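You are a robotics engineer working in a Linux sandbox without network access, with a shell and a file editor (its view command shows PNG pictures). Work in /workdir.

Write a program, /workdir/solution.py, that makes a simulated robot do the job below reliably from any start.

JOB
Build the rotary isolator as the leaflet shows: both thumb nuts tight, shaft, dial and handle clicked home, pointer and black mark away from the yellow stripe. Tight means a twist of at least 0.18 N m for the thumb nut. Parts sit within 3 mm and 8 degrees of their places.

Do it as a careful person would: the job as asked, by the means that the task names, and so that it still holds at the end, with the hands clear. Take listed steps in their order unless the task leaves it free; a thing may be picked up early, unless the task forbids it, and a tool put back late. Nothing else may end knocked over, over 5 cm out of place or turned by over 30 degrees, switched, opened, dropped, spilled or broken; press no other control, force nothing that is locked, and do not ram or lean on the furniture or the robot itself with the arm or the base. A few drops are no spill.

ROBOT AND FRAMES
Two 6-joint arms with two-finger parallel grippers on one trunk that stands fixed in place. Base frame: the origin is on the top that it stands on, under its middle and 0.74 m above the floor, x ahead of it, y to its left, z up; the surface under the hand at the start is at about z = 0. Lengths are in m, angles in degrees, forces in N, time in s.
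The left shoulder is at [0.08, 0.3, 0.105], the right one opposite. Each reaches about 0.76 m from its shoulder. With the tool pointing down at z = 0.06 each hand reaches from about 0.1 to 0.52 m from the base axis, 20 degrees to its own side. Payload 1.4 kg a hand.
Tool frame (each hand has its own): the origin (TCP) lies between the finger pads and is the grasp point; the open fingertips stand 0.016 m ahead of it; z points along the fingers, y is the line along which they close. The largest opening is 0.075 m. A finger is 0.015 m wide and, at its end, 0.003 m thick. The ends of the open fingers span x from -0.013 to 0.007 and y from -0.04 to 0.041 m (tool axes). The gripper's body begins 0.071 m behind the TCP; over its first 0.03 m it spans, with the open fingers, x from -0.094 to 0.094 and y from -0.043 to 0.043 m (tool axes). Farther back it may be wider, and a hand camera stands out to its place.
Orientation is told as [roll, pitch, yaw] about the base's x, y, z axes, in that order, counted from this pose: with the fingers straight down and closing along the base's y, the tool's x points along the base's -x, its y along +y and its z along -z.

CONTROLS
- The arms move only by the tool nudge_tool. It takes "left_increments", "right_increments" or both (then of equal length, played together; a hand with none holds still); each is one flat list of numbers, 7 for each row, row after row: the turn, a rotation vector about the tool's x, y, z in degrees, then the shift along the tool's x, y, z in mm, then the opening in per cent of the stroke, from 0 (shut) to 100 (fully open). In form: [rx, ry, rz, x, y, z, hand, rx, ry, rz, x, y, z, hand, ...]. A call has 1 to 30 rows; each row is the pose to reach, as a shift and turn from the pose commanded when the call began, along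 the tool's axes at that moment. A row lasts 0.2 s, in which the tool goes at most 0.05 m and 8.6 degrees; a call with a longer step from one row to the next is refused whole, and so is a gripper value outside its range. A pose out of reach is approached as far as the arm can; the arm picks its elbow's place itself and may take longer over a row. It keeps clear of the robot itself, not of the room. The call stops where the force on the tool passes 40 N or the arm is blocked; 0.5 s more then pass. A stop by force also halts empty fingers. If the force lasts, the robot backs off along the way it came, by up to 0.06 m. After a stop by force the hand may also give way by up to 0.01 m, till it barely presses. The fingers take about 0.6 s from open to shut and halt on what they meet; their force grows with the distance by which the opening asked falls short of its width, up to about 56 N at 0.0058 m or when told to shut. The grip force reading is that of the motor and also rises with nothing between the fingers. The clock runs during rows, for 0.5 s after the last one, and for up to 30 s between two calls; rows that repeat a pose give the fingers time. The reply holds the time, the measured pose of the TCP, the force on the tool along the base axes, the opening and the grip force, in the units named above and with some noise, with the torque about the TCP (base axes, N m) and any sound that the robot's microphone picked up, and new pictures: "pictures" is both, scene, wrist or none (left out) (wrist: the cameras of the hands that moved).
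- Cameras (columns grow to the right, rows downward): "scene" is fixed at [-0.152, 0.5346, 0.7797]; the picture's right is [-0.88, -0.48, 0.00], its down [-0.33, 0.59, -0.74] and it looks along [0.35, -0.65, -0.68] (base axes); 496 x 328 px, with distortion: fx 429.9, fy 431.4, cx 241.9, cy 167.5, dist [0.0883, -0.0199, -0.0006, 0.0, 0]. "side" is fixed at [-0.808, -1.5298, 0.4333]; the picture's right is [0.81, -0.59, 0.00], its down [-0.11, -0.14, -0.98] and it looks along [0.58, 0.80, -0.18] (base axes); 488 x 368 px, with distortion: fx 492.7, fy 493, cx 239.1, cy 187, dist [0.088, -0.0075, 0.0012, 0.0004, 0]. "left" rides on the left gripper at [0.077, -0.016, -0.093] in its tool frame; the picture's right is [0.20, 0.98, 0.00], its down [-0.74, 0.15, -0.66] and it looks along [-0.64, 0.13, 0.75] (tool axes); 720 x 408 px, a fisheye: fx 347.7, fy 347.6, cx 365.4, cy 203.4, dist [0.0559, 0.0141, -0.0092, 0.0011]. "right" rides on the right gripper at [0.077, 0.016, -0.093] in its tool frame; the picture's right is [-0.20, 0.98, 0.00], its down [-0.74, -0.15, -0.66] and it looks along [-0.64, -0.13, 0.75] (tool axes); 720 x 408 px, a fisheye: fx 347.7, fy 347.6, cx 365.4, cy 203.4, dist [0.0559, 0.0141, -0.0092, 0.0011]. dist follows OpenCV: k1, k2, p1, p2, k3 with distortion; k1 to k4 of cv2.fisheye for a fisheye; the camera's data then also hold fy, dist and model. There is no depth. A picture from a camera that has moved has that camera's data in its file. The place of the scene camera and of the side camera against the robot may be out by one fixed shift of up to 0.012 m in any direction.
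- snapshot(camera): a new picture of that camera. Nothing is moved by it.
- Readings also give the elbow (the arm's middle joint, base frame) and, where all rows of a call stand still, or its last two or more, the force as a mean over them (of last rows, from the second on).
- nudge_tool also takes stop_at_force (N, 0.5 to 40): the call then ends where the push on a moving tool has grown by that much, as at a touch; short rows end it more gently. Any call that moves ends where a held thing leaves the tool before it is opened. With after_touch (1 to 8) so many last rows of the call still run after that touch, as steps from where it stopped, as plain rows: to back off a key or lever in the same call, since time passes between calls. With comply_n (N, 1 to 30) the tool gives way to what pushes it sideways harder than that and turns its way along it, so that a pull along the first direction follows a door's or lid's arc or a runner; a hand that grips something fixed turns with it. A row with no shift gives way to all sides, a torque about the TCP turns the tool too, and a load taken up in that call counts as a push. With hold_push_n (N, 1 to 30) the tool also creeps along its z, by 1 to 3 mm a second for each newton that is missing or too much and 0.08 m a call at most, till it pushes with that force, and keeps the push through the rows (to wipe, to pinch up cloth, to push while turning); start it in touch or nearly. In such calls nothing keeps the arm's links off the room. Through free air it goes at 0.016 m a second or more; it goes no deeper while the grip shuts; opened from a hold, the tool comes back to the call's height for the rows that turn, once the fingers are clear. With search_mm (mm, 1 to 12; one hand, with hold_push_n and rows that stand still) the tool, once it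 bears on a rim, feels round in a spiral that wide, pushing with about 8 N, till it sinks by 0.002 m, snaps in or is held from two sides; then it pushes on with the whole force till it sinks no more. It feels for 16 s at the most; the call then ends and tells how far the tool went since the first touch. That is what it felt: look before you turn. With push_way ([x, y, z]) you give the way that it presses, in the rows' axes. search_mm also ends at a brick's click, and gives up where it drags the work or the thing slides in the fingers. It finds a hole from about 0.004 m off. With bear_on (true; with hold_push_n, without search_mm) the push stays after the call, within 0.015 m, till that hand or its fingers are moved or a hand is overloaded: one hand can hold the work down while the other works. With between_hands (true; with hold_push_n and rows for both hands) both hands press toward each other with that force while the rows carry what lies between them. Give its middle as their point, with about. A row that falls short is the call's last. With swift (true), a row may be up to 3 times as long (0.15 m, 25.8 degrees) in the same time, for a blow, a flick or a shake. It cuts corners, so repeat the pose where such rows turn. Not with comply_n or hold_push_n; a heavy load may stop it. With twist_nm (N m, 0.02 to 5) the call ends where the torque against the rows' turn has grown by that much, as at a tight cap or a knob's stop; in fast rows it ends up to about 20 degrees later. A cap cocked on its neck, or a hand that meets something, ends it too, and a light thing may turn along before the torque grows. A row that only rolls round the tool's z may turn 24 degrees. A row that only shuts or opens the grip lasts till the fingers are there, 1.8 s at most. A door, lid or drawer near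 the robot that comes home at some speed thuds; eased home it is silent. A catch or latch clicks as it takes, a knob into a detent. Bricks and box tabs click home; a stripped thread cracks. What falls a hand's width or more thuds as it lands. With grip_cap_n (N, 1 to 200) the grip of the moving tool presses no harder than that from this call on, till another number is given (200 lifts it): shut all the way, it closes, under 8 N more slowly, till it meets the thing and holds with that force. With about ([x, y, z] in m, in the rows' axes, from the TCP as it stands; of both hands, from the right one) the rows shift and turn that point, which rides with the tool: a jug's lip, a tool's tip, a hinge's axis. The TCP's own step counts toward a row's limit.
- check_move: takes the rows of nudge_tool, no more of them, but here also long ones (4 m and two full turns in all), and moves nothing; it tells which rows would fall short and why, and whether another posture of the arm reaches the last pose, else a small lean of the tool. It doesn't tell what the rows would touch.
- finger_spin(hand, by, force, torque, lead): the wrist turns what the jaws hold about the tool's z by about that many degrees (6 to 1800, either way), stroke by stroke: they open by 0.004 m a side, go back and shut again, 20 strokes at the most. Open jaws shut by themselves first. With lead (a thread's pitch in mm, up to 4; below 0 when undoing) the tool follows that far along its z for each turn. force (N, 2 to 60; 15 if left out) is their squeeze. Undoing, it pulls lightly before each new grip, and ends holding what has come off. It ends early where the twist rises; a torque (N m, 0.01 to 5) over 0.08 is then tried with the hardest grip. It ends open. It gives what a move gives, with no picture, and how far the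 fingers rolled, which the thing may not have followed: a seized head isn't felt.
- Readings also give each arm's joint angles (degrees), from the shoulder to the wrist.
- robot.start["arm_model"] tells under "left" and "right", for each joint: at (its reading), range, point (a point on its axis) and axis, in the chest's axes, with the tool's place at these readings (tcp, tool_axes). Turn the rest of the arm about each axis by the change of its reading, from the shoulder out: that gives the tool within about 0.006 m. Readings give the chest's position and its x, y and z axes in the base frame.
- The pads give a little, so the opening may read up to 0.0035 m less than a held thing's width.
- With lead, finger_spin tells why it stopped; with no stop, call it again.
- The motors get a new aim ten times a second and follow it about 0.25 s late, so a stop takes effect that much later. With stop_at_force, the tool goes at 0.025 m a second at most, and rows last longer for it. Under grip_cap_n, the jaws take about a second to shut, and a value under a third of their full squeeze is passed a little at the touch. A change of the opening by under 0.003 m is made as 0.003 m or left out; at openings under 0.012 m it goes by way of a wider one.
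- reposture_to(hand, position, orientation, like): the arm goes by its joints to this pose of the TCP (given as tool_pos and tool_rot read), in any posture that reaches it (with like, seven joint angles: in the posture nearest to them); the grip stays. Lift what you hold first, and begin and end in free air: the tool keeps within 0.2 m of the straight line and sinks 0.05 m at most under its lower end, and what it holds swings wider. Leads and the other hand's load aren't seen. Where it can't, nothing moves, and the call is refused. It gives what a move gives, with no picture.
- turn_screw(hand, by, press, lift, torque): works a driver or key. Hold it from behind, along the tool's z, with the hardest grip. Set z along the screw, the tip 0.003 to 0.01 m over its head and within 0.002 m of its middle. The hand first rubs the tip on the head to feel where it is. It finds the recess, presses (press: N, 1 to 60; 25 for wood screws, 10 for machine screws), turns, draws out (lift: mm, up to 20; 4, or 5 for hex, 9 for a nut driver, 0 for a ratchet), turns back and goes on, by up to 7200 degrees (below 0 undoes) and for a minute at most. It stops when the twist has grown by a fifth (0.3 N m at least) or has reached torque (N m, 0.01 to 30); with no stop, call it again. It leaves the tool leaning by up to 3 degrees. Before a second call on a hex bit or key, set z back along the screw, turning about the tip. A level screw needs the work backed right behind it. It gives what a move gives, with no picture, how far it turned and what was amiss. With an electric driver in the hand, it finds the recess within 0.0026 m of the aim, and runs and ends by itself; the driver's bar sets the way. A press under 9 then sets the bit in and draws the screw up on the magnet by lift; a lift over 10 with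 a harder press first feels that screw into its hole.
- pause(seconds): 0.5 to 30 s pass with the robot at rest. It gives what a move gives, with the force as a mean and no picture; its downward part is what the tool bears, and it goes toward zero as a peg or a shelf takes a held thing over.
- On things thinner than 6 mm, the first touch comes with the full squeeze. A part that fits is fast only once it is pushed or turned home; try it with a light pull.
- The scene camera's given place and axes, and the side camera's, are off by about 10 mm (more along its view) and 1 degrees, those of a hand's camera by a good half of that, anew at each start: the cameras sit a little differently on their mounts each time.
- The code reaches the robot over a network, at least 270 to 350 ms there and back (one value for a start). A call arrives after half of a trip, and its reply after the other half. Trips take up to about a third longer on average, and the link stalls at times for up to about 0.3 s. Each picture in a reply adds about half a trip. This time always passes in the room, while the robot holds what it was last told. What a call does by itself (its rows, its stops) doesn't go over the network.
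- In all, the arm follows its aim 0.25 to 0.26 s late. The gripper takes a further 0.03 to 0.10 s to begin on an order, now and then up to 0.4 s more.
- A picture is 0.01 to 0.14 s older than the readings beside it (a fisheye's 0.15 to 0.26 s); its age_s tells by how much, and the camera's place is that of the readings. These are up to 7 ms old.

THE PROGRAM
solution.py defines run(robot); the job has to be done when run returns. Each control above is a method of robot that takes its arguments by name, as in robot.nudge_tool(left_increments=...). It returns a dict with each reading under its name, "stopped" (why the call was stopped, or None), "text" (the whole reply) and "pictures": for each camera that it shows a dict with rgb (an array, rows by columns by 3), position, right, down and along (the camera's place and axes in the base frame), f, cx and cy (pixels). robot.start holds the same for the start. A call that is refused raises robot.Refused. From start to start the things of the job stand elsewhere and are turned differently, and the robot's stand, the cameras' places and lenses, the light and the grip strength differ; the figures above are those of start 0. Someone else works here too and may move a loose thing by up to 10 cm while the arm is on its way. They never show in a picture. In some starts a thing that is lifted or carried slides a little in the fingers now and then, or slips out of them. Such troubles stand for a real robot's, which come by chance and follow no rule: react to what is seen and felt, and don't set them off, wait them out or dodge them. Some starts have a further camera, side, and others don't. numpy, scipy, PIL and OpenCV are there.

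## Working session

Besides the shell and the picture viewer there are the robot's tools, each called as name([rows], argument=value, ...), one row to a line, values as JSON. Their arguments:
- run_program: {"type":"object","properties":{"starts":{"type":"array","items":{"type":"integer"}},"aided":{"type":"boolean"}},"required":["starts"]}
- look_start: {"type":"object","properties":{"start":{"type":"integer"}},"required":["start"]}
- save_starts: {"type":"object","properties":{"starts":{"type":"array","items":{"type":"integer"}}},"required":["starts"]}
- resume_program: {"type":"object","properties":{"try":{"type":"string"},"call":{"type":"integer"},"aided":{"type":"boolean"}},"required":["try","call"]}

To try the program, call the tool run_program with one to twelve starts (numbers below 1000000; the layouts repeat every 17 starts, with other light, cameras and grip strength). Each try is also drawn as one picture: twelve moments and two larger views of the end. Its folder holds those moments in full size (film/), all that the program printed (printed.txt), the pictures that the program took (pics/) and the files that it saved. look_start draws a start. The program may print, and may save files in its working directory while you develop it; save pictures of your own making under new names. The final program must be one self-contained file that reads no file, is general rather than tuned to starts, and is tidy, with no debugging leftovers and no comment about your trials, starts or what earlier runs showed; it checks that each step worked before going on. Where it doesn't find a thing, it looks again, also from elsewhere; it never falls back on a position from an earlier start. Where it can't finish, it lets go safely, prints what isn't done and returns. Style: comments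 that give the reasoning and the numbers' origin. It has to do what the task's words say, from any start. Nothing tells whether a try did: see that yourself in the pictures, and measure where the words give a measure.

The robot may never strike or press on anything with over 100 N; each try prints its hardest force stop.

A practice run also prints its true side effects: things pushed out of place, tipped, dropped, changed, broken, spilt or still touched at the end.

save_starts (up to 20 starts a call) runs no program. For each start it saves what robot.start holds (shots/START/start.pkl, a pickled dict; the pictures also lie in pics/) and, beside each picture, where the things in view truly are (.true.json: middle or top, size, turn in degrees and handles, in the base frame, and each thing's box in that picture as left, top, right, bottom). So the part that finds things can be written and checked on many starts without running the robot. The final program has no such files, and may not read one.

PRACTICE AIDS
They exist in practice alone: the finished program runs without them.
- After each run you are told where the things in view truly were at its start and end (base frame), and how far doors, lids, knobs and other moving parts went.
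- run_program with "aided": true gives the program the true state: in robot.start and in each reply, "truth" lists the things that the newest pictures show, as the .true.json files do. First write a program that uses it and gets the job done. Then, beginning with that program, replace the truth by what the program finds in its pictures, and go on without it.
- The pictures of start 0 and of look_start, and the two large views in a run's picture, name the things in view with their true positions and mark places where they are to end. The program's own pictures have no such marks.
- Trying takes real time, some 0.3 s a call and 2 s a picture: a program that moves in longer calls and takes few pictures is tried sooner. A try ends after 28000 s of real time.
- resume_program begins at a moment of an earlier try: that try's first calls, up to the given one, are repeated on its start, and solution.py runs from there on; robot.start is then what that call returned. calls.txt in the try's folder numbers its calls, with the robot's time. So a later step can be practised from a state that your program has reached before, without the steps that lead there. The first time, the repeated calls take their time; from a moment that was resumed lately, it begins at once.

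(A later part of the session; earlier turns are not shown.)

```bash
cd /workdir; ls -la . dev runs; wc -l dev/*.py; cat dev/kin.py dev/ex.py
```

```text
.:
total 36
drwxr-xr-x  8 agent agent 4096 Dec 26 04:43 .
drwxr-xr-x 22 root  root  4096 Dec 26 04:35 ..
drwxr-xr-x  3 agent agent 4096 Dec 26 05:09 dev
drwxr-xr-x  2 agent agent 4096 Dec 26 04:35 pics
drwxr-xr-x  8 agent agent 4096 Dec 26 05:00 runs
drwxr-xr-x 19 agent agent 4096 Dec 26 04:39 shots
-rw-r--r--  1 agent agent 1591 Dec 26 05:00 solution.py
drwxr-xr-x  3 agent agent 4096 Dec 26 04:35 start0
drwxr-xr-x  2 agent agent 4096 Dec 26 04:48 v

dev:
total 56292
drwxr-xr-x 3 agent agent     4096 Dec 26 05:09 .
drwxr-xr-x 8 agent agent     4096 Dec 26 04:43 ..
drwxr-xr-x 2 agent agent     4096 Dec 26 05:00 __pycache__
-rw-r--r-- 1 agent agent     1082 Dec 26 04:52 baseM.pkl
-rw-r--r-- 1 agent agent  9083961 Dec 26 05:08 cal.pkl
-rw-r--r-- 1 agent agent     2148 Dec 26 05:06 calfit.py
-rw-r--r-- 1 agent agent     1820 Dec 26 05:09 calmodel.py
-rw-r--r-- 1 agent agent 48479201 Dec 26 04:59 deckV.pkl
-rw-r--r-- 1 agent agent     3083 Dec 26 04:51 dimfit.py
-rw-r--r-- 1 agent agent     1880 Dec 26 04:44 ex.py
-rw-r--r-- 1 agent agent     1047 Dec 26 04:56 fingfit.py
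-rw-r--r-- 1 agent agent     4158 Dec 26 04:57 fingfit2.py
-rw-r--r-- 1 agent agent      715 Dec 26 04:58 fitparts.py
-rw-r--r-- 1 agent agent     2142 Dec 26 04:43 kin.py
-rw-r--r-- 1 agent agent     2186 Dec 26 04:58 m0.py
-rw-r--r-- 1 agent agent      749 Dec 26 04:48 mont.py
-rw-r--r-- 1 agent agent      710 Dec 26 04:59 t1.py
-rw-r--r-- 1 agent agent     8848 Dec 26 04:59 vis.py

runs:
total 32
drwxr-xr-x 8 agent agent 4096 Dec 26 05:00 .
drwxr-xr-x 8 agent agent 4096 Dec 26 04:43 ..
drwxr-xr-x 4 agent agent 4096 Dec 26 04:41 002_start4
drwxr-xr-x 4 agent agent 4096 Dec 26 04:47 003_start9
drwxr-xr-x 4 agent agent 4096 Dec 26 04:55 004_start2
drwxr-xr-x 4 agent agent 4096 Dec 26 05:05 005_start1
drwxr-xr-x 4 agent agent 4096 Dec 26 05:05 005_start13
drwxr-xr-x 4 agent agent 4096 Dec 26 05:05 005_start2
   40 dev/calfit.py
   26 dev/calmodel.py
   48 dev/dimfit.py
   36 dev/ex.py
   18 dev/fingfit.py
   60 dev/fingfit2.py
   15 dev/fitparts.py
   45 dev/kin.py
   25 dev/m0.py
   12 dev/mont.py
   11 dev/t1.py
  162 dev/vis.py
  498 total
import numpy as np
from scipy.spatial.transform import Rotation as Rot
R0 = np.diag([-1., 1., -1.])
def rpy(r): return Rot.from_euler('xyz', r, degrees=True).as_matrix() @ R0
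def skew(a): return np.array([[0, -a[2], a[1]], [a[2], 0, -a[0]], [-a[1], a[0], 0.]])
def expm(v):
    t = np.sqrt(v[0]*v[0]+v[1]*v[1]+v[2]*v[2])
    if t < 1e-12: return np.eye(3)
    K = skew(np.asarray(v) / t)
    return np.eye(3) + np.sin(t) * K + (1 - np.cos(t)) * K @ K
def logm(R): return Rot.from_matrix(R).as_rotvec()
def T(R, p):
    M = np.eye(4); M[:3, :3] = R; M[:3, 3] = p; return M
def inv(M): return T(M[:3, :3].T, -M[:3, :3].T @ M[:3, 3])
J6 = [0, 1, 3, 4, 5, 6]
class Kin:
    def __init__(s, start, h):
        m = start['arm_model'][h]; c = np.array(start['chest position'])
        s.at = np.radians(m['at'])[J6]; s.rng = np.radians(m['range'])[J6]
        s.pt = np.array(m['point'])[J6] + c; s.ax = np.array(m['axis'])[J6]
        s.ax /= np.linalg.norm(s.ax, axis=1)[:, None]
        U, _, V = np.linalg.svd(np.array(m['tool_axes']).T)
        s.M = T(U @ V, np.array(m['tcp']) + c)
    def fk(s, q, full=False):
        R = np.eye(3); p = np.zeros(3); P = []; A = []
        for i in range(6):
            P.append(R @ s.pt[i] + p); A.append(R @ s.ax[i])
            Ri = expm(s.ax[i] * (q[i] - s.at[i]))
            p = p + R @ (s.pt[i] - Ri @ s.pt[i]); R = R @ Ri
        M = T(R, p) @ s.M
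        return (M, np.array(P), np.array(A)) if full else M
    def jac(s, q):
        M, P, A = s.fk(q, True)
        return M, np.vstack([np.cross(A, M[:3, 3] - P).T, A.T])
    def ik(s, G, q=None, it=40):
        q = s.at.copy() if q is None else q.copy()
        for _ in range(it):
            M, J = s.jac(q)
            e = np.r_[G[:3, 3] - M[:3, 3], logm(G[:3, :3] @ M[:3, :3].T)]
            if np.abs(e).max() < 1e-4: return q, True
            W = np.array([1, 1, 1, .2, .2, .2]); J = J * W[:, None]
            dq = np.linalg.solve(J.T @ J + 1e-5 * np.eye(6), J.T @ (e * W))
            q += dq * min(1, 0.4 / np.abs(dq).max())
        return q, False
    def margin(s, q): return np.degrees(np.minimum(q - s.rng[:, 0], s.rng[:, 1] - q))
import os, sys, time, pickle, json
import numpy as np
from kin import *
class Ex:
    def __init__(s, robot):
        s.r = robot; s.last = robot.start
        st = robot.start if 'arm_model' in robot.start else pickle.load(open('/workdir/shots/0/start.pkl','rb'))
        s.k = {h: Kin(st, h) for h in ('left', 'right')}
        s.op = {'left': 100, 'right': 100}; s.log = []
    def pose(s, h): return T(rpy(s.last[h+'_tool_rot']), s.last[h+'_tool_pos'])
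    def q(s, h): return np.radians(s.last[h+'_joint angles'])[J6]
    def ok(s, h, G, m=2):
        q = s.q(h); M = s.pose(h)
        rv = logm(M[:3,:3].T @ G[:3,:3])
        for t in np.linspace(0.2, 1, 5):
            q, ok = s.k[h].ik(T(M[:3,:3] @ expm(rv*t), M[:3,3]*(1-t)+G[:3,3]*t), q)
            if not ok or s.k[h].margin(q).min() < m: return False
        return True
    def rec(s, r, tag, extra=None):
        s.last = r
        s.log.append(dict(tag=tag, extra=extra, **{k: v for k, v in r.items()}))
        return r
    def go(s, h, G, op=None, tag=None, hold=2, step=35, rstep=7.5, **kw):
        M = s.pose(h)
        if op is not None: s.op[h] = op
        d = M[:3,:3].T @ (G[:3,3] - M[:3,3]) * 1000
        rv = np.degrees(logm(M[:3,:3].T @ G[:3,:3]))
        n = int(max(np.linalg.norm(d) / step, np.linalg.norm(rv) / rstep)) + 1
        rows = []
        for i in range(1, n + 1): rows += list(rv * i / n) + list(d * i / n) + [s.op[h]]
        rows += rows[-7:] * hold
        r = s.r.nudge_tool(**{h + '_increments': [float(x) for x in rows]}, **kw)
        s.rec(r, tag, dict(h=h, d=d, rv=rv))
        print(tag, np.round(G[:3,3],4), '->', r[h+'_tool_pos'], r[h+'_tool_rot'], r['stopped'], r[h+'_contact_force'], r[h+'_width'], [l for l in r['text'].split('\n') if 'reach' in l or 'sound' in l or 'heard' in l])
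        return r
    def save(s, name='log.pkl'): pickle.dump(s.log, open(name, 'wb'))
```

```bash
cd /workdir; cat dev/vis.py dev/m0.py
```

```text
import numpy as np, cv2
from scipy.spatial import cKDTree
from kin import *
MM = 1e-3
def xf(M, P): return P @ M[:3, :3].T + M[:3, 3]
def planar(x, y, yaw, z=0.): return T(expm([0, 0, yaw]), [x, y, z])
def twist(v): return T(expm(v[3:]), v[:3])

def rect(w, d, x=0, y=0): return np.array([[-w, -d], [w, -d], [w, d], [-w, d]]) / 2 + [x, y]
def oval(w, d=None, x=0, y=0, n=24, a0=0):
    a = np.arange(n) * 2 * np.pi / n + a0
    return np.c_[np.cos(a) * w / 2 + x, np.sin(a) * (d or w) / 2 + y]

class Shape:
    def __init__(s, prisms, marks=(), step=2.0):
        s.prisms = prisms; s.marks = marks
        s.solids = []
        P, D, N1, N2, ID = [], [], [], [], []
        s.names = []
        def edge(a, b, n1, n2, name):
            L = np.linalg.norm(b - a); n = max(1, int(L / step + 0.437))
            if name not in s.names: s.names.append(name)
            for t in (np.arange(n) + .5) / n:
                P.append(a + t * (b - a)); D.append((b - a) / L); N1.append(n1); N2.append(n2); ID.append(s.names.index(name))
        up = np.array([0, 0, 1.])
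        for k, (poly, z0, z1, col) in enumerate(prisms):
            poly = np.asarray(poly, float); e = np.roll(poly, -1, 0) - poly
            nr = np.c_[e[:, 1], -e[:, 0], 0 * e[:, 0]]; nr /= np.linalg.norm(nr, axis=1)[:, None]
            s.solids.append((np.vstack([nr, up, -up]), np.r_[(nr[:, :2] * poly).sum(1), z1, -z0] * MM))
            for i in range(len(poly)):
                a, b = poly[i], poly[(i + 1) % len(poly)]
                sfx = i if len(poly) < 7 else ''
                edge(np.r_[a, z1], np.r_[b, z1], up, nr[i], f'p{k}top{sfx}')
                edge(np.r_[a, z0], np.r_[b, z0], -up, nr[i], f'p{k}bot{sfx}')
                edge(np.r_[a, z0], np.r_[a, z1], nr[i - 1], nr[i], f'p{k}ver{sfx}')
        n_solid = len(P)
        for k, (poly, z, col) in enumerate(marks):
            for i in range(len(poly)):
                edge(np.r_[poly[i], z], np.r_[poly[(i + 1) % len(poly)], z], up, up, f'm{k}_{i if len(poly) < 7 else ""}')
        P, D, N1, N2, ID = map(np.array, (P, D, N1, N2, ID)); P = P * MM
        e = 0.1 * MM
        # drop edges inside the union or lying in a flat face of it
        a, b, c = (s.inside(P + e * v) for v in (N1 - N2, N2 - N1, N1 + N2))
        keep = ~(((a != b) & ~c) | (a & b & c)); keep[n_solid:] = True
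        s.P, s.D, s.N1, s.N2, s.ID = P[keep], D[keep], N1[keep], N2[keep], ID[keep]
        dot = (s.N1 * s.N2).sum(1)
        s.smooth = (dot > 0.8) & (np.abs(s.D[:, 2]) > .5)
    def inside(s, P):
        out = np.zeros(len(P), bool)
        for N, d in s.solids: out |= (P @ N.T < d).all(1)
        return out
    def hides(s, eye, P, grow=-0.1 * MM):
        out = np.zeros(len(P), bool); V = P - eye
        for N, d in s.solids:
            den = V @ N.T; num = d + grow - N @ eye
            with np.errstate(divide='ignore', invalid='ignore'): t = num / den
            t0 = np.where(den < 0, t, 0).max(1); t1 = np.where(den >= 0, t, 1).min(1)
            out |= (t0 < t1) & (t0 < 1)
        return out
    def visible(s, eye):
        V = eye - s.P
        f1, f2 = (V * s.N1).sum(1) > 0, (V * s.N2).sum(1) > 0
        i = np.flatnonzero(np.where(s.smooth, f1 != f2, f1 | f2))
        return i[~s.hides(eye, s.P[i])]

class Pic:
    def __init__(s, p):
        s.rgb = p['rgb']; s.f = np.array([p['f'], p['fy']]); s.c = np.array([p['cx'], p['cy']]); s.k = np.array(p['dist'])
        U, _, V = np.linalg.svd(np.c_[p['right'], p['down'], p['along']])
        s.told = T(U @ V, p['position']); s.fish = p['model'] == 'fisheye'
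        s.img = s.rgb.astype(np.float32); s.h, s.w = s.rgb.shape[:2]
    def project(s, P):
        r = np.hypot(P[..., 0], P[..., 1]) + 1e-12; k = s.k
        if s.fish:
            t = np.minimum(np.arctan2(r, P[..., 2]), 1.5); t2 = t * t
            g = t * (1 + t2 * (k[0] + t2 * (k[1] + t2 * (k[2] + t2 * k[3])))) / r
        else:
            t2 = np.minimum((r / P[..., 2]) ** 2, 1); g = (1 + t2 * (k[0] + t2 * k[1])) / P[..., 2]
        return P[..., :2] * g[..., None] * s.f + s.c
    def rays(s, uv):
        m = (np.asarray(uv, float) - s.c) / s.f; d = np.hypot(m[..., 0], m[..., 1]) + 1e-12; t = d.copy(); k = s.k
        for _ in range(6):
            t2 = t * t
            t = d / (1 + t2 * (k[0] + t2 * (k[1] + (t2 * (k[2] + t2 * k[3]) if s.fish else 0))))
        if not s.fish: t = np.arctan(t)
        return np.concatenate([m * (np.sin(t) / d)[..., None], np.cos(t)[..., None]], -1)
    def within(s, uv, m=3): return (uv[..., 0] > m) & (uv[..., 1] > m) & (uv[..., 0] < s.w - 1 - m) & (uv[..., 1] < s.h - 1 - m)
    def sample(s, uv, img=None):
        uv = uv.astype(np.float32)
        return cv2.remap(s.img if img is None else img, uv[..., 0], uv[..., 1], cv2.INTER_CUBIC, borderMode=cv2.BORDER_REPLICATE)

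def edge_points(pic, shape, M, blockers=(), crowd=2.5):
    """M: shape in camera frame"""
    i = shape.visible(inv(M)[:3, 3]); P = xf(M, shape.P[i])
    for sh, B, g in blockers:
        Bi = inv(B); k = ~sh.hides(Bi[:3, 3], xf(Bi, P), g); i, P = i[k], P[k]
    uv = pic.project(P); t = pic.project(P + 1e-4 * shape.D[i] @ M[:3, :3].T) - uv
    L = np.linalg.norm(t, axis=1); t = t / (L[:, None] + 1e-12)
    k = pic.within(uv) & (L * np.linalg.norm(P, axis=1) / pic.f[0] > 0.2e-4)
    i, P, uv, t = i[k], P[k], uv[k], t[k]
    n = np.c_[t[:, 1], -t[:, 0]]
    if crowd and len(i):
        pr = cKDTree(uv).query_pairs(crowd + 2, output_type='ndarray'); a, b = pr.T
        d = np.abs(((uv[a] - uv[b]) * n[a]).sum(1))
        bad = (np.abs((t[a] * t[b]).sum(1)) > .9) & (d < crowd) & (shape.ID[i[a]] != shape.ID[i[b]]) & (np.linalg.norm(P[a] - P[b], axis=1) > 3e-4) & (d > 0.5)
        k = np.ones(len(i), bool); k[a[bad]] = False; k[b[bad]] = False
        i, P, uv, n = i[k], P[k], uv[k], n[k]
    return i, P, uv, n

def find_edges(pic, uv, n, reach):
    """offset of best edge along n, and its strength"""
    s = np.arange(-reach - 1.5, reach + 1.51, 0.5)
    t = np.c_[-n[:, 1], n[:, 0]]
    g = uv[:, None] + s[None, :, None] * n[:, None]
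    prof = sum(pic.sample(g + a * t[:, None]) for a in (-1.5, -.5, .5, 1.5)) / 4
    grad = np.linalg.norm(prof[:, 3:] + prof[:, 2:-1] - prof[:, 1:-2] - prof[:, :-3], axis=2) / 2
    s = (s[3:] + s[:-3]) / 2
    peak = (grad[:, 1:-1] >= grad[:, 2:]) & (grad[:, 1:-1] > grad[:, :-2])
    sc = peak * np.sqrt(grad[:, 1:-1]) * np.exp(-.5 * (s[1:-1] / (0.6 * reach)) ** 2)
    j = sc.argmax(1) + 1; r = np.arange(len(j))
    a, b, c = grad[r, j - 1], grad[r, j], grad[r, j + 1]
    off = s[j] + 0.25 * (a - c) / np.minimum(a - 2 * b + c, -1e-6)
    ok = sc.max(1) > 0
    return np.where(ok, off, 0), np.where(ok, b, 0)

def jac(pic, P, n):
    uv = pic.project(P); h = 1e-5
    return np.stack([((pic.project(P + h * e) - uv) * n).sum(1) / h for e in np.eye(3)], 1)

def fit(pic, shape, M, blockers=(), reaches=(12, 12, 8, 8, 5, 5, 3, 3, 2, 2), prior=(5e-3,) * 3 + (.05,) * 3):
    M0 = M; x = np.zeros(6); W = np.diag(1 / np.square(prior))
    for reach in reaches:
        i, P, uv, n = edge_points(pic, shape, M, blockers)
        off, g = find_edges(pic, uv, n, reach)
        G = jac(pic, P, n) @ M[:3, :3]
        J = np.c_[G, np.cross(shape.P[i], G)]
        w0 = g * g / (g * g + 64); d = np.zeros(6); sig = max(0.35, reach / 5)
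        for _ in range(4):
            r = off - J @ d; w = w0 / (1 + (r / sig) ** 2) / (2 * sig) ** 2
            d = np.linalg.solve((J.T * w) @ J + W, (J.T * w) @ off - W @ x)
        x = x + d; M = M @ twist(d)
    return M, dict(i=i, uv=uv, n=n, off=off - J @ d, g=g, w=w0, G=G, H=(J.T * w) @ J)

def overlay(pic, items, scale=3, crop=None, flip=True):
    im = cv2.resize(pic.rgb, None, fx=scale, fy=scale, interpolation=cv2.INTER_CUBIC); allp = []
    for shape, M, *bl in items:
        i, P, uv, n = edge_points(pic, shape, M, bl[0] if bl else (), crowd=0); allp.append(uv)
        for p in (uv + .5) * scale - .5: cv2.circle(im, tuple(np.round(p * 16).astype(int)), 14, (0, 255, 255), -1, cv2.LINE_AA, 4)
    if crop is not None:
        u = np.vstack(allp); a = np.maximum((u.min(0) - crop) * scale, 0).astype(int); b = ((u.max(0) + crop) * scale).astype(int)
        im = im[a[1]:b[1], a[0]:b[0]]
    return im[::-1, ::-1].copy() if flip else im

def rectify(pic, M, z, xr, yr, res=8, grid=True):
    xs = np.arange(xr[0] * res, xr[1] * res + 1) / res; ys = np.arange(yr[1] * res, yr[0] * res - 1, -1) / res
    X, Y = np.meshgrid(xs, ys); P = xf(M, np.stack([X, Y, 0 * X + z], -1) * MM)
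    im = np.clip(pic.sample(pic.project(P)), 0, 255).astype(np.uint8)
    if grid:
        for x in range(int(np.ceil(xr[0] / 5)) * 5, xr[1], 5):
            for y in range(int(np.ceil(yr[0] / 5)) * 5, yr[1], 5):
                cv2.circle(im, (int((x - xr[0]) * res), int((yr[1] - y) * res)), 2 if x % 10 == 0 and y % 10 == 0 else 1, (0, 255, 255), -1)
    return im
from vis import *
def base(hp=6, hb=14, bw=94, bd=56, sx=37, sy=0, sd=5.5, pw=27, pd=21, yw=94, yd=12, yy=-37, td=6.5):
    return Shape([(rect(140, 90), 0, hp, 'blue'), (rect(bw, bd), hp, hb, 'dark'),
        (oval(sd, x=-sx, y=sy, n=16), hb, 83, 'steel'), (oval(sd, x=sx, y=sy, n=16), hb, 83, 'steel')],
        [(rect(pw, pd), hb, 'dark'), (rect(yw, yd, 0, yy), hp, 'yellow')])
def deck(hf=4, bw=19, sx=38, hd=7.5, cd=13, W=94, D=56, H=16):
    return Shape([(rect(W, D), 0, hf, 'a'), (rect(bw, D, W/2 - bw / 2), hf, H, 'a'), (rect(bw, D, bw / 2 - W/2), hf, H, 'a')],
        [(oval(hd, x=sx), H, 'a'), (oval(hd, x=-sx), H, 'a'), (oval(cd), hf, 'a')])
def plate(h=5, sx=38, hd=7, cd=12, rw=46, rt=4, fo=31, fi=26, fh=9, H=13):
    t = (fo - fi) / 2; m = (fo + fi) / 4
    return Shape([(rect(94, 56), 0, h, 'a'), (rect(rw, rt, 0, 28 - rt / 2), h, H, 'a'), (rect(rw, rt, 0, rt / 2 - 28), h, H, 'a'),
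        (rect(fo, t, 0, m), h, fh, 'a'), (rect(fo, t, 0, -m), h, fh, 'a'), (rect(t, fi, m), h, fh, 'a'), (rect(t, fi, -m), h, fh, 'a')],
        [(oval(hd, x=sx), h, 'a'), (oval(hd, x=-sx), h, 'a'), (oval(cd), h, 'a')])
def cam(w=19, d=26, h=11, s=9, my=9.5, mw=4, md=4.5):
    return Shape([(oval(w, d, n=32), 0, h, 'a')], [(rect(s, s), h, 'a'), (rect(mw, md, 0, my), h, 'r'), (rect(mw, md, 0, -my), h, 'r')], step=1)
def bridge(w=36, d=9, h=9, rx=13.5, rd=6):
    return Shape([(rect(w, d), 0, h, 'a')], [(oval(rd, x=rx, n=12), h, 'a'), (oval(rd, x=-rx, n=12), h, 'a')], step=1)
def nut(d=26, h=13, hd=6.5):
    return Shape([(oval(d, n=12), 0, h, 'a')], [(oval(hd, n=16), h, 'a')], step=1)
def dial(w=56, H=24, t=8, b=24, hd=12, my=24, mw=8, md=8):
    return Shape([(rect(w, w), H - t, H, 'a'), (rect(b, b), 0, H - t, 'a')], [(oval(hd), H, 'a'), (rect(mw, md, 0, my), H, 'k')])
def handle(d=38, h=12, H=29, w=12, y0=-18, y1=11, y2=20, ty0=5, ty1=19, tw=7):
    return Shape([(oval(d, n=36), 0, h, 'a'), (np.array([[-w/2, y0], [w/2, y0], [w/2, y1], [0, y2], [-w/2, y1]]), h, H, 'a')], [(np.array([[-tw/2, ty0], [tw/2, ty0], [0, ty1]]), H, 'w')], step=1.3)
def shaft(fw=26, fd=20, fh=5, s=8, H=94):
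    return Shape([(rect(fw, fd), 0, fh, 'a'), (rect(s, s), fh, H, 'a')], step=1.5)
```

```bash
cd /workdir; cat dev/fingfit2.py dev/dimfit.py dev/calfit.py dev/calmodel.py dev/fitparts.py dev/mont.py; cat solution.py
```

```text
from vis import *; from mont import *; from dimfit import coarse
import pickle
def tool(l,h): return T(rpy(l[h+'_tool_rot']),l[h+'_tool_pos'])
names='xa ta za2 xk yk zk xd yd xc yc xb yb xe ye xe2 ye2 xa2 gap'.split()
par=dict(xa=5,ta=2,za2=16,xk=4,yk=8,zk=-9,xd=1,yd=26,xc=7,yc=2,xb=-6,yb=0,xe=-26,ye=0.5,xe2=-50,ye2=1,xa2=5,gap=0)
def wire(p,w):
    A=[p['xa'],0,16];A2=[p['xa2'],p['ta'],p['za2']];K=[p['xk'],p['yk'],p['zk']];D=[p['xd'],p['yd'],-45];C=[p['xc'],p['yc'],-50];B=[p['xb'],p['yb'],16];E=[p['xe'],p['ye'],-9];E2=[p['xe2'],p['ye2'],-35]
    segs=[(A,A2,1),(A2,K,12),(K,D,20),(A,C,30),(A,B,5),(B,E,14),(E,E2,14)]
    P=[];Dn=[];ID=[];S=[]
    for s in (1,-1):
        for k,(a,b,n) in enumerate(segs):
            a=(np.array(a)+[0,w/2+p['gap'],0])*[1,s,1];b=(np.array(b)+[0,w/2+p['gap'],0])*[1,s,1]
            for t in (np.arange(n)+.5)/n: P.append(a+t*(b-a));Dn.append((b-a)/np.linalg.norm(b-a));ID.append(k);S.append(s)
    return np.array(P)*1e-3,np.array(Dn),np.array(ID),np.array(S)
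class W:
    def __init__(s,p,w): s.P,s.D,s.ID,s.S=wire(p,w); s.w=w
    def visible(s,eye):
        inner=(s.w/2-eye[1]*1000*s.S)  # >0: camera on the inner side
        v=np.where(s.ID>=4,(inner>8)&(s.w>15),True)&np.where(s.ID==3,(inner<-3)&(s.w>15)|(inner>8),True)
        return np.flatnonzero(v)
groups=[]
for run,tags,h in (('004_start2',['fing_right'],'right'),('004_start2',['fing_left'],'left'),('003_start9',['cam'],'right'),('003_start9',['plate'],'left')):
    groups.append([(Pic(p),l[h+'_width']*1000,inv(tool(l,h))@Pic(p).told) for _,l,c,p in pics(run,tags)[:5]])
for i in range(17):
    s=pickle.load(open(f'/workdir/shots/{i}/start.pkl','rb'))
    for h in ('left','right'):
        pc=Pic(s['pictures'][h]); groups.append([(pc,75,inv(tool(s,h))@pc.told)])
nom=[]
for g in groups: nom.append(g[0][2])
for h in (0,1): print(np.mean([n for n in nom[4+h::2]],0).round(5), np.std([n for n in nom[4+h::2]],0).max())
Ms=[]
def search(pic,sh,M):
    g = cv2.GaussianBlur(pic.img, (0, 0), 2); gx, gy = cv2.Sobel(g, -1, 1, 0) / 8, cv2.Sobel(g, -1, 0, 1) / 8
    i,P,uv,n=edge_points(pic,sh,M,crowd=0); r=np.arange(-10,10.1,1)*1e-3
    S=np.stack(np.meshgrid(r,r,r[::2]),-1).reshape(-1,3); U=pic.project(P[None]+S[:,None])
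    v = np.linalg.norm(pic.sample(U, gx) * n[None, :, :1] + pic.sample(U, gy) * n[None, :, 1:], axis=2)
    return T(np.eye(3),S[np.minimum(v,20).mean(1).argmax()])@M
for g in groups: Ms.append(search(g[0][0],W(par,g[0][1]),inv(g[0][2])))
K=len(names);p0=np.array([par[k] for k in names],float)
for reach in (8,8,6,6,4,4,3,3,2,2):
    Js,offs,w0s,ids=[],[],[],[]
    for v,g in enumerate(groups):
        for pic,w,_ in g:
            sh=W(par,w);M=Ms[v];dP=np.array([(wire({**par,k:par[k]+1e-3},w)[0]-sh.P)/1e-3 for k in names])
            i,P,uv,n=edge_points(pic,sh,M,crowd=0);off,gr=find_edges(pic,uv,n,reach);G=jac(pic,P,n)@M[:3,:3]
            J=np.zeros((len(i),K+6*len(groups)));J[:,:K]=np.einsum('kij,ij->ik',dP[:,i],G)
            G0=jac(pic,P,n);J[:,K+6*v:K+6*v+6]=np.c_[G0,np.cross(P,G0)]
            Js.append(J);offs.append(off);w0s.append(gr**2/(gr**2+400));ids.append(sh.ID[i])
    J,off,w0,ids=np.vstack(Js),np.concatenate(offs),np.concatenate(w0s),np.concatenate(ids)
    E=[M@n for M,n in zip(Ms,nom)];x=np.r_[np.array([par[k] for k in names])-p0,np.concatenate([np.r_[e[:3,3],logm(e[:3,:3])] for e in E])]
    Wp=np.diag(np.r_[np.full(K,1/25.),np.tile(1/np.square([.003]*3+[.007]*3),len(groups))]);d=np.zeros(len(x));sig=max(.35,reach/5)
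    for _ in range(4):
        r=off-J@d;w=w0/(1+(r/sig)**2)/(2*sig)**2;H=(J.T*w)@J+Wp;d=np.linalg.solve(H,(J.T*w)@off-Wp@x)
    for j,k in enumerate(names):par[k]+=d[j]
    Ms=[twist(d[K+6*v:K+6*v+6])@M for v,M in enumerate(Ms)]
sd=np.sqrt(np.diag(np.linalg.inv(H)))
print(' '.join(f'{k}={par[k]:.2f}({sd[j]:.2f})' for j,k in enumerate(names)))
print([(k,np.median(np.abs(r[(ids==k)&(w0>.5)])).round(2)) for k in range(7)])
E=(x+d)[K:].reshape(-1,6)*np.r_[[1000]*3,[57.3]*3];print(E.round(1)[:16]);print(E.mean(0).round(2),E.std(0).round(2))
grid([overlay(groups[v][k][0],[(W(par,groups[v][k][1]),Ms[v])],2,crop=6) for v,k in ((0,0),(0,3),(1,2),(1,4),(4,0),(5,0))],2)
from vis import *
import inspect
def coarse(pic, shape, M, r=24, blockers=()):
    g = cv2.GaussianBlur(pic.img, (0, 0), 1.5)
    gx, gy = cv2.Sobel(g, -1, 1, 0) / 8, cv2.Sobel(g, -1, 0, 1) / 8
    best = (-1,)
    for yaw in np.radians([-4,-2,0,2,4]):
        M1 = M @ planar(0,0,yaw)
        i, P, uv, n = edge_points(pic, shape, M1, blockers, crowd=0)
        S = np.stack(np.meshgrid(*[np.arange(-r, r + 1, 2)] * 2), -1).reshape(-1, 2)
        U = uv[None] + S[:, None]
        v = np.linalg.norm(pic.sample(U, gx) * n[None, :, :1] + pic.sample(U, gy) * n[None, :, 1:], axis=2)
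        sc = (np.minimum(v, 15)).mean(1); j = sc.argmax()
        if sc[j] > best[0]: best = (sc[j], M1, S[j], uv.mean(0))
    _, M1, sft, c = best
    a, b = pic.rays(c), pic.rays(c + sft)
    return T(expm(np.cross(a, b)), [0, 0, 0]) @ M1
def dimfit(fn, views, free, par=None, reaches=(5, 5, 3, 3, 2, 2, 2), sp=3.0, verbose=True, prior=(5e-3,) * 3 + (.05,) * 3):
    par = {**{k: v.default for k, v in inspect.signature(fn).parameters.items()}, **(par or {})}
    Ms = [v[1] for v in views]; K = len(free); p0 = np.array([par[k] for k in free], float)
    for reach in reaches:
        sh = fn(**par); dP = []
        for k in free:
            for h in (1e-4, -1e-4):
                s2 = fn(**{**par, k: par[k] + h})
                if len(s2.P) == len(sh.P): break
            dP.append((s2.P - sh.P) / h)
        dP = np.array(dP).reshape(K, len(sh.P), 3); Js, offs, w0s, ids = [], [], [], []
        for v, (view, M) in enumerate(zip(views, Ms)):
            pic = view[0]
            i, P, uv, n = edge_points(pic, sh, M, view[2] if len(view) > 2 else ())
            off, g = find_edges(pic, uv, n, reach); G = jac(pic, P, n) @ M[:3, :3]
            J = np.zeros((len(i), K + 6 * len(views)))
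            J[:, :K] = np.einsum('kij,ij->ik', dP[:, i], G); J[:, K + 6 * v:K + 6 * v + 6] = np.c_[G, np.cross(sh.P[i], G)]
            Js.append(J); offs.append(off); w0s.append(g * g / (g * g + 64)); ids.append(sh.ID[i])
        J, off, w0, ids = np.vstack(Js), np.concatenate(offs), np.concatenate(w0s), np.concatenate(ids)
        W = np.diag(np.r_[np.full(K, 1 / sp ** 2), np.tile(1 / np.square(prior), len(views))]); d = np.zeros(J.shape[1]); sig = max(.35, reach / 5)
        x = np.r_[np.array([par[k] for k in free]) - p0, np.zeros(6 * len(views))]
        for _ in range(5):
            r = off - J @ d; w = w0 / (1 + (r / sig) ** 2) / (2 * sig) ** 2; H = (J.T * w) @ J + W
            d = np.linalg.solve(H, (J.T * w) @ off - W @ x)
        for j, k in enumerate(free): par[k] = par[k] + d[j]
        Ms = [M @ twist(d[K + 6 * v:K + 6 * v + 6]) for v, M in enumerate(Ms)]
    sd = np.sqrt(np.diag(np.linalg.inv(H)))
    print(' '.join(f'{k}={par[k]:.2f}({sd[j]:.2f})' for j, k in enumerate(free)), 'mad', np.median(np.abs(r[w0 > .5])).round(3))
    if verbose:
        print('; '.join(f'{nm} {((ids == j) & (w0 > .5)).sum()}/{(ids == j).sum()} {np.median(np.abs(r[(ids == j) & (w0 > .5)])):.2f}' for j, nm in enumerate(sh.names) if ((ids == j) & (w0 > .5)).sum() > 5))
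    return par, Ms
from m0 import *; from mont import *; from dimfit import *
import pickle, sys
from scipy.optimize import least_squares
def tool(l,h): return T(rpy(l[h+'_tool_rot']),l[h+'_tool_pos'])
BP=dict(hp=6,hb=14,bw=94,bd=56,sx=38,sd=5.4,pw=26.8,pd=20.8,yw=95,yd=10,yy=-37.2)
sh=base(**BP)
out={}
for run,(x,y,yaw) in (('005_start2',(.295,-.15,-90)),('005_start13',(.295,-.2,-90)),('005_start1',(.315,-.18,-45))):
    L=pickle.load(open(f'/workdir/runs/{run}/log.pkl','rb')); st=L[0]; k=Kin(st,'right'); B=planar(x,y,np.radians(yaw))
    X0=inv(tool(st,'right'))@Pic(st['pictures']['right']).told
    def pred(v,l):
        q=np.radians(l['right_joint angles'])[J6]
        return k.fk(q+v[:6])@inv(k.fk(q))@Pic(l['pictures']['right']).told@twist(v[6:12])
    D=[]; v=np.zeros(12)
    def solve():
        def res(v):
            o=[v[:6]/.05,v[6:9]/.006,v[9:]/.007]
            for l,C in D:
                E=inv(pred(v,l))@C; o+= [E[:3,3]/.001, logm(E[:3,:3])/.004]
            return np.concatenate(o)
        return least_squares(res,v,loss='soft_l1').x
    todo=[l for l in L if l['tag'] in('cal','fr') and l.get('pictures')]
    for rnd in range(2):
      D0=D; D=[] if rnd else D
      for n,l in enumerate(todo):
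        pic=Pic(l['pictures']['right']); M=inv(pred(v,l))@B; best=None
        wide=(rnd==0 and len(D)<4)
        for dy in ((-6,0,6) if wide else (0,)):
          for s in ((0.88,0.94,1,1.06) if wide else (1,)):
            M1=M@planar(0,0,np.radians(dy)); M1[:3,3]*=s
            M1=coarse(pic,sh,M1,50 if wide else 12); M1,inf=fit(pic,sh,M1,reaches=(6,6,4,4,3,3,2,2),prior=(.01,)*3+(.04,)*3)
            sc=(inf['w']*np.exp(-inf['off']**2)).mean()
            if best is None or sc>best[0]: best=(sc,M1)
        if best[0]>0.6:
            D.append((l,B@inv(best[1])))
            if rnd==0 and len(D) in (1,2,3,4,6,10): v=solve()
        if rnd==0 and len(D)>=10: break
    print(run,len(D),len(todo),np.degrees(v[:6]).round(2),(v[6:9]*1000).round(1),np.degrees(v[9:]).round(2))
    out[run]=(st,[({a:b for a,b in l.items() if a!='pictures'},Pic(l['pictures']['right']).told,C) for l,C in D],B)
pickle.dump(out,open('cal.pkl','wb'))
import pickle
from kin import *
from scipy.optimize import least_squares
np.set_printoptions(linewidth=200,suppress=True)
out=pickle.load(open('cal.pkl','rb'))
def tool(l,h='right'): return T(rpy(l[h+'_tool_rot']),l[h+'_tool_pos'])
def twist(v): return T(expm(v[3:]), v[:3])
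for run,(st,D,B) in out.items():
    k=Kin(st,'right'); D=[d for d in D if d[0]['tag']=='cal']
    Q=np.array([np.radians(l['right_joint angles'])[J6] for l,_,_ in D]); F=[inv(k.fk(q))@c for q,(_,c,_) in zip(Q,D)]
    # gravity-like features
    def grav(q):
        M,P,A=k.fk(q,True); cs=[(P[1]+P[2])/2,(P[2]+P[3])/2,P[4],(P[5]+M[:3,3])/2]; ms=[1.3,1.0,0.7,0.7]; first=[1,2,3,5]
        return np.array([sum(m*np.cross(c-P[j],[0,0,-9.8])@A[j] for c,m,f in zip(cs,ms,first) if f>=j) for j in range(6)])
    Gq=np.array([grav(q) for q in Q]); Sg=np.sign(np.diff(np.vstack([Q[:1],Q]),axis=0))
    for name,feat in (('off',[]),('grav',[Gq]),('scale',[Q-Q.mean(0)]),('back',[Sg]),('grav+scale',[Gq,Q-Q.mean(0)]),('all',[Gq,Q-Q.mean(0),Sg]),('sin',[np.sin(Q),np.cos(Q)])):
        def err(v):
            o=[]
            for i,(l,c,C) in enumerate(D):
                dq=v[:6]+sum(v[12+6*j:18+6*j]*f[i] for j,f in enumerate(feat))
                Cp=k.fk(Q[i]+dq)@F[i]@twist(v[6:12]); E=inv(B)@Cp@inv(C)@B@T(np.eye(3),[0,0,.04]); o.append(np.r_[E[:3,3]-[0,0,.04],logm(E[:3,:3])])
            return np.array(o)
        def res(v): return np.r_[(err(v)/np.r_[[.0004]*3,[.002]*3]).ravel(),v[:6]/.05,v[6:9]/.006,v[9:12]/.007,v[12:]/.03]
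        v=least_squares(res,np.zeros(12+6*len(feat)),loss='soft_l1').x; e=err(v)
        print(run,len(D),name,'mad',(np.median(np.abs(e),0)*1.48*np.r_[[1e3]*3,[57.3]*3]).round(2),'off',np.degrees(v[:6]).round(1),(v[6:9]*1e3).round(1),np.degrees(v[12:]).round(2))
    print(Gq.mean(0).round(2),Gq.std(0).round(2))
from m0 import *; from mont import *; from dimfit import *
import sys
def views(run, tag, fn, x, y, yaw, sel=None, r=50, par={}):
    V=[]; sh=fn(**par)
    for k,(_,l,c,p) in enumerate(pics(run,[tag])):
        if sel is not None and k not in sel: continue
        pic=Pic(p); M=inv(pic.told)@planar(x,y,np.radians(yaw)); best=None
        for dy in (-6,0,6):
          for s in (0.92,1,1.08):
            M1=M@planar(0,0,np.radians(dy)); M1[:3,3]*=s
            M1=coarse(pic,sh,M1,r); M1,inf=fit(pic,sh,M1,reaches=(6,6,4,4,3,3,2),prior=(.01,)*3+(.04,)*3)
            sc=(inf['w']*np.exp(-inf['off']**2)).mean()
            if best is None or sc>best[0]: best=(sc,M1)
        V.append((pic,best[1]))
    return V
import pickle, sys, cv2, numpy as np
def pics(run, tag=None):
    L = pickle.load(open(f'/workdir/runs/{run}/log.pkl','rb'))
    return [(i, l, c, p) for i, l in enumerate(L) for c, p in (l.get('pictures') or {}).items() if tag is None or l['tag'] in tag]
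def grid(ims, cols, out='/workdir/v/a.png'):
    h = max(i.shape[0] for i in ims); w = max(i.shape[1] for i in ims)
    ims = [np.pad(i, ((0,h-i.shape[0]),(0,w-i.shape[1]),(0,0))) for i in ims]
    while len(ims) % cols: ims.append(np.zeros_like(ims[0]))
    cv2.imwrite(out, np.vstack([np.hstack(ims[r:r+cols]) for r in range(0, len(ims), cols)])[..., ::-1])
if __name__ == '__main__':
    P = pics(sys.argv[1], sys.argv[2].split(','))
    grid([p['rgb'][::-1, ::-1] for _, _, _, p in P], 2)
import sys; sys.path.insert(0, '/workdir/dev')
from ex import *
from vis import Pic
def run(robot):
    e = Ex(robot); h = 'right'; rng = np.random.default_rng(1)
    b = [t for t in robot.start['truth'] if t['name'] == 'isolator base'][0]
    B = np.array(b['centre']) * [1, 1, 0]
    pic = Pic(robot.start['pictures'][h]); X = inv(e.pose(h)) @ pic.told
    e.rec(robot.start, 'start')
    e.go(h, T(rpy([0, -10, 0]), [0.33, -0.27, 0.155]))
    n = 0
    while n < 30:
        yaw = rng.uniform(-90, 150); R = rpy([0, 0, yaw]) @ expm(np.radians([rng.uniform(-15, 15), rng.uniform(-35, 12), 0]))
        z = rng.uniform(0.145, 0.22)
        d = R @ X[:3, :3] @ pic.rays(np.array([rng.uniform(180, 540), rng.uniform(70, 130)]))
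        if d[2] > -0.5: continue
        c = R @ X[:3, 3]; cz = z + c[2]
        p = B + d * cz / d[2] - c
        G = T(R, p)
        if p[0] > 0.40 or np.hypot(p[0] - 0.06, p[1] + 0.3) < 0.16 or np.hypot(*(p + c)[:2]) < 0.15 or not e.ok(h, G): continue
        e.go(h, G, tag='cal', pictures='wrist', hold=3); n += 1
    e.go(h, T(rpy([0, -5, 45]), [B[0], B[1], 0.15]))
    e.go(h, T(rpy([0, 0, 90 if b['yaw'] < -60 else -45]), [B[0], B[1], 0.135]), tag='fr', pictures='wrist')
    for ax in (3, 4, 5, 2):
        for sg, cnt in ((1, 8), (-1, 16), (1, 8)):
            for k in range(cnt):
                row = [0.] * 6 + [100]; row[ax] = sg * (0.75 if ax > 2 else 0.3)
                kw = dict(pictures='wrist') if k % 4 == 3 and ax != 5 else {}
                r = robot.nudge_tool(right_increments=row * 2, **kw); e.rec(r, 'fr', dict(row=row))
    e.save()
```

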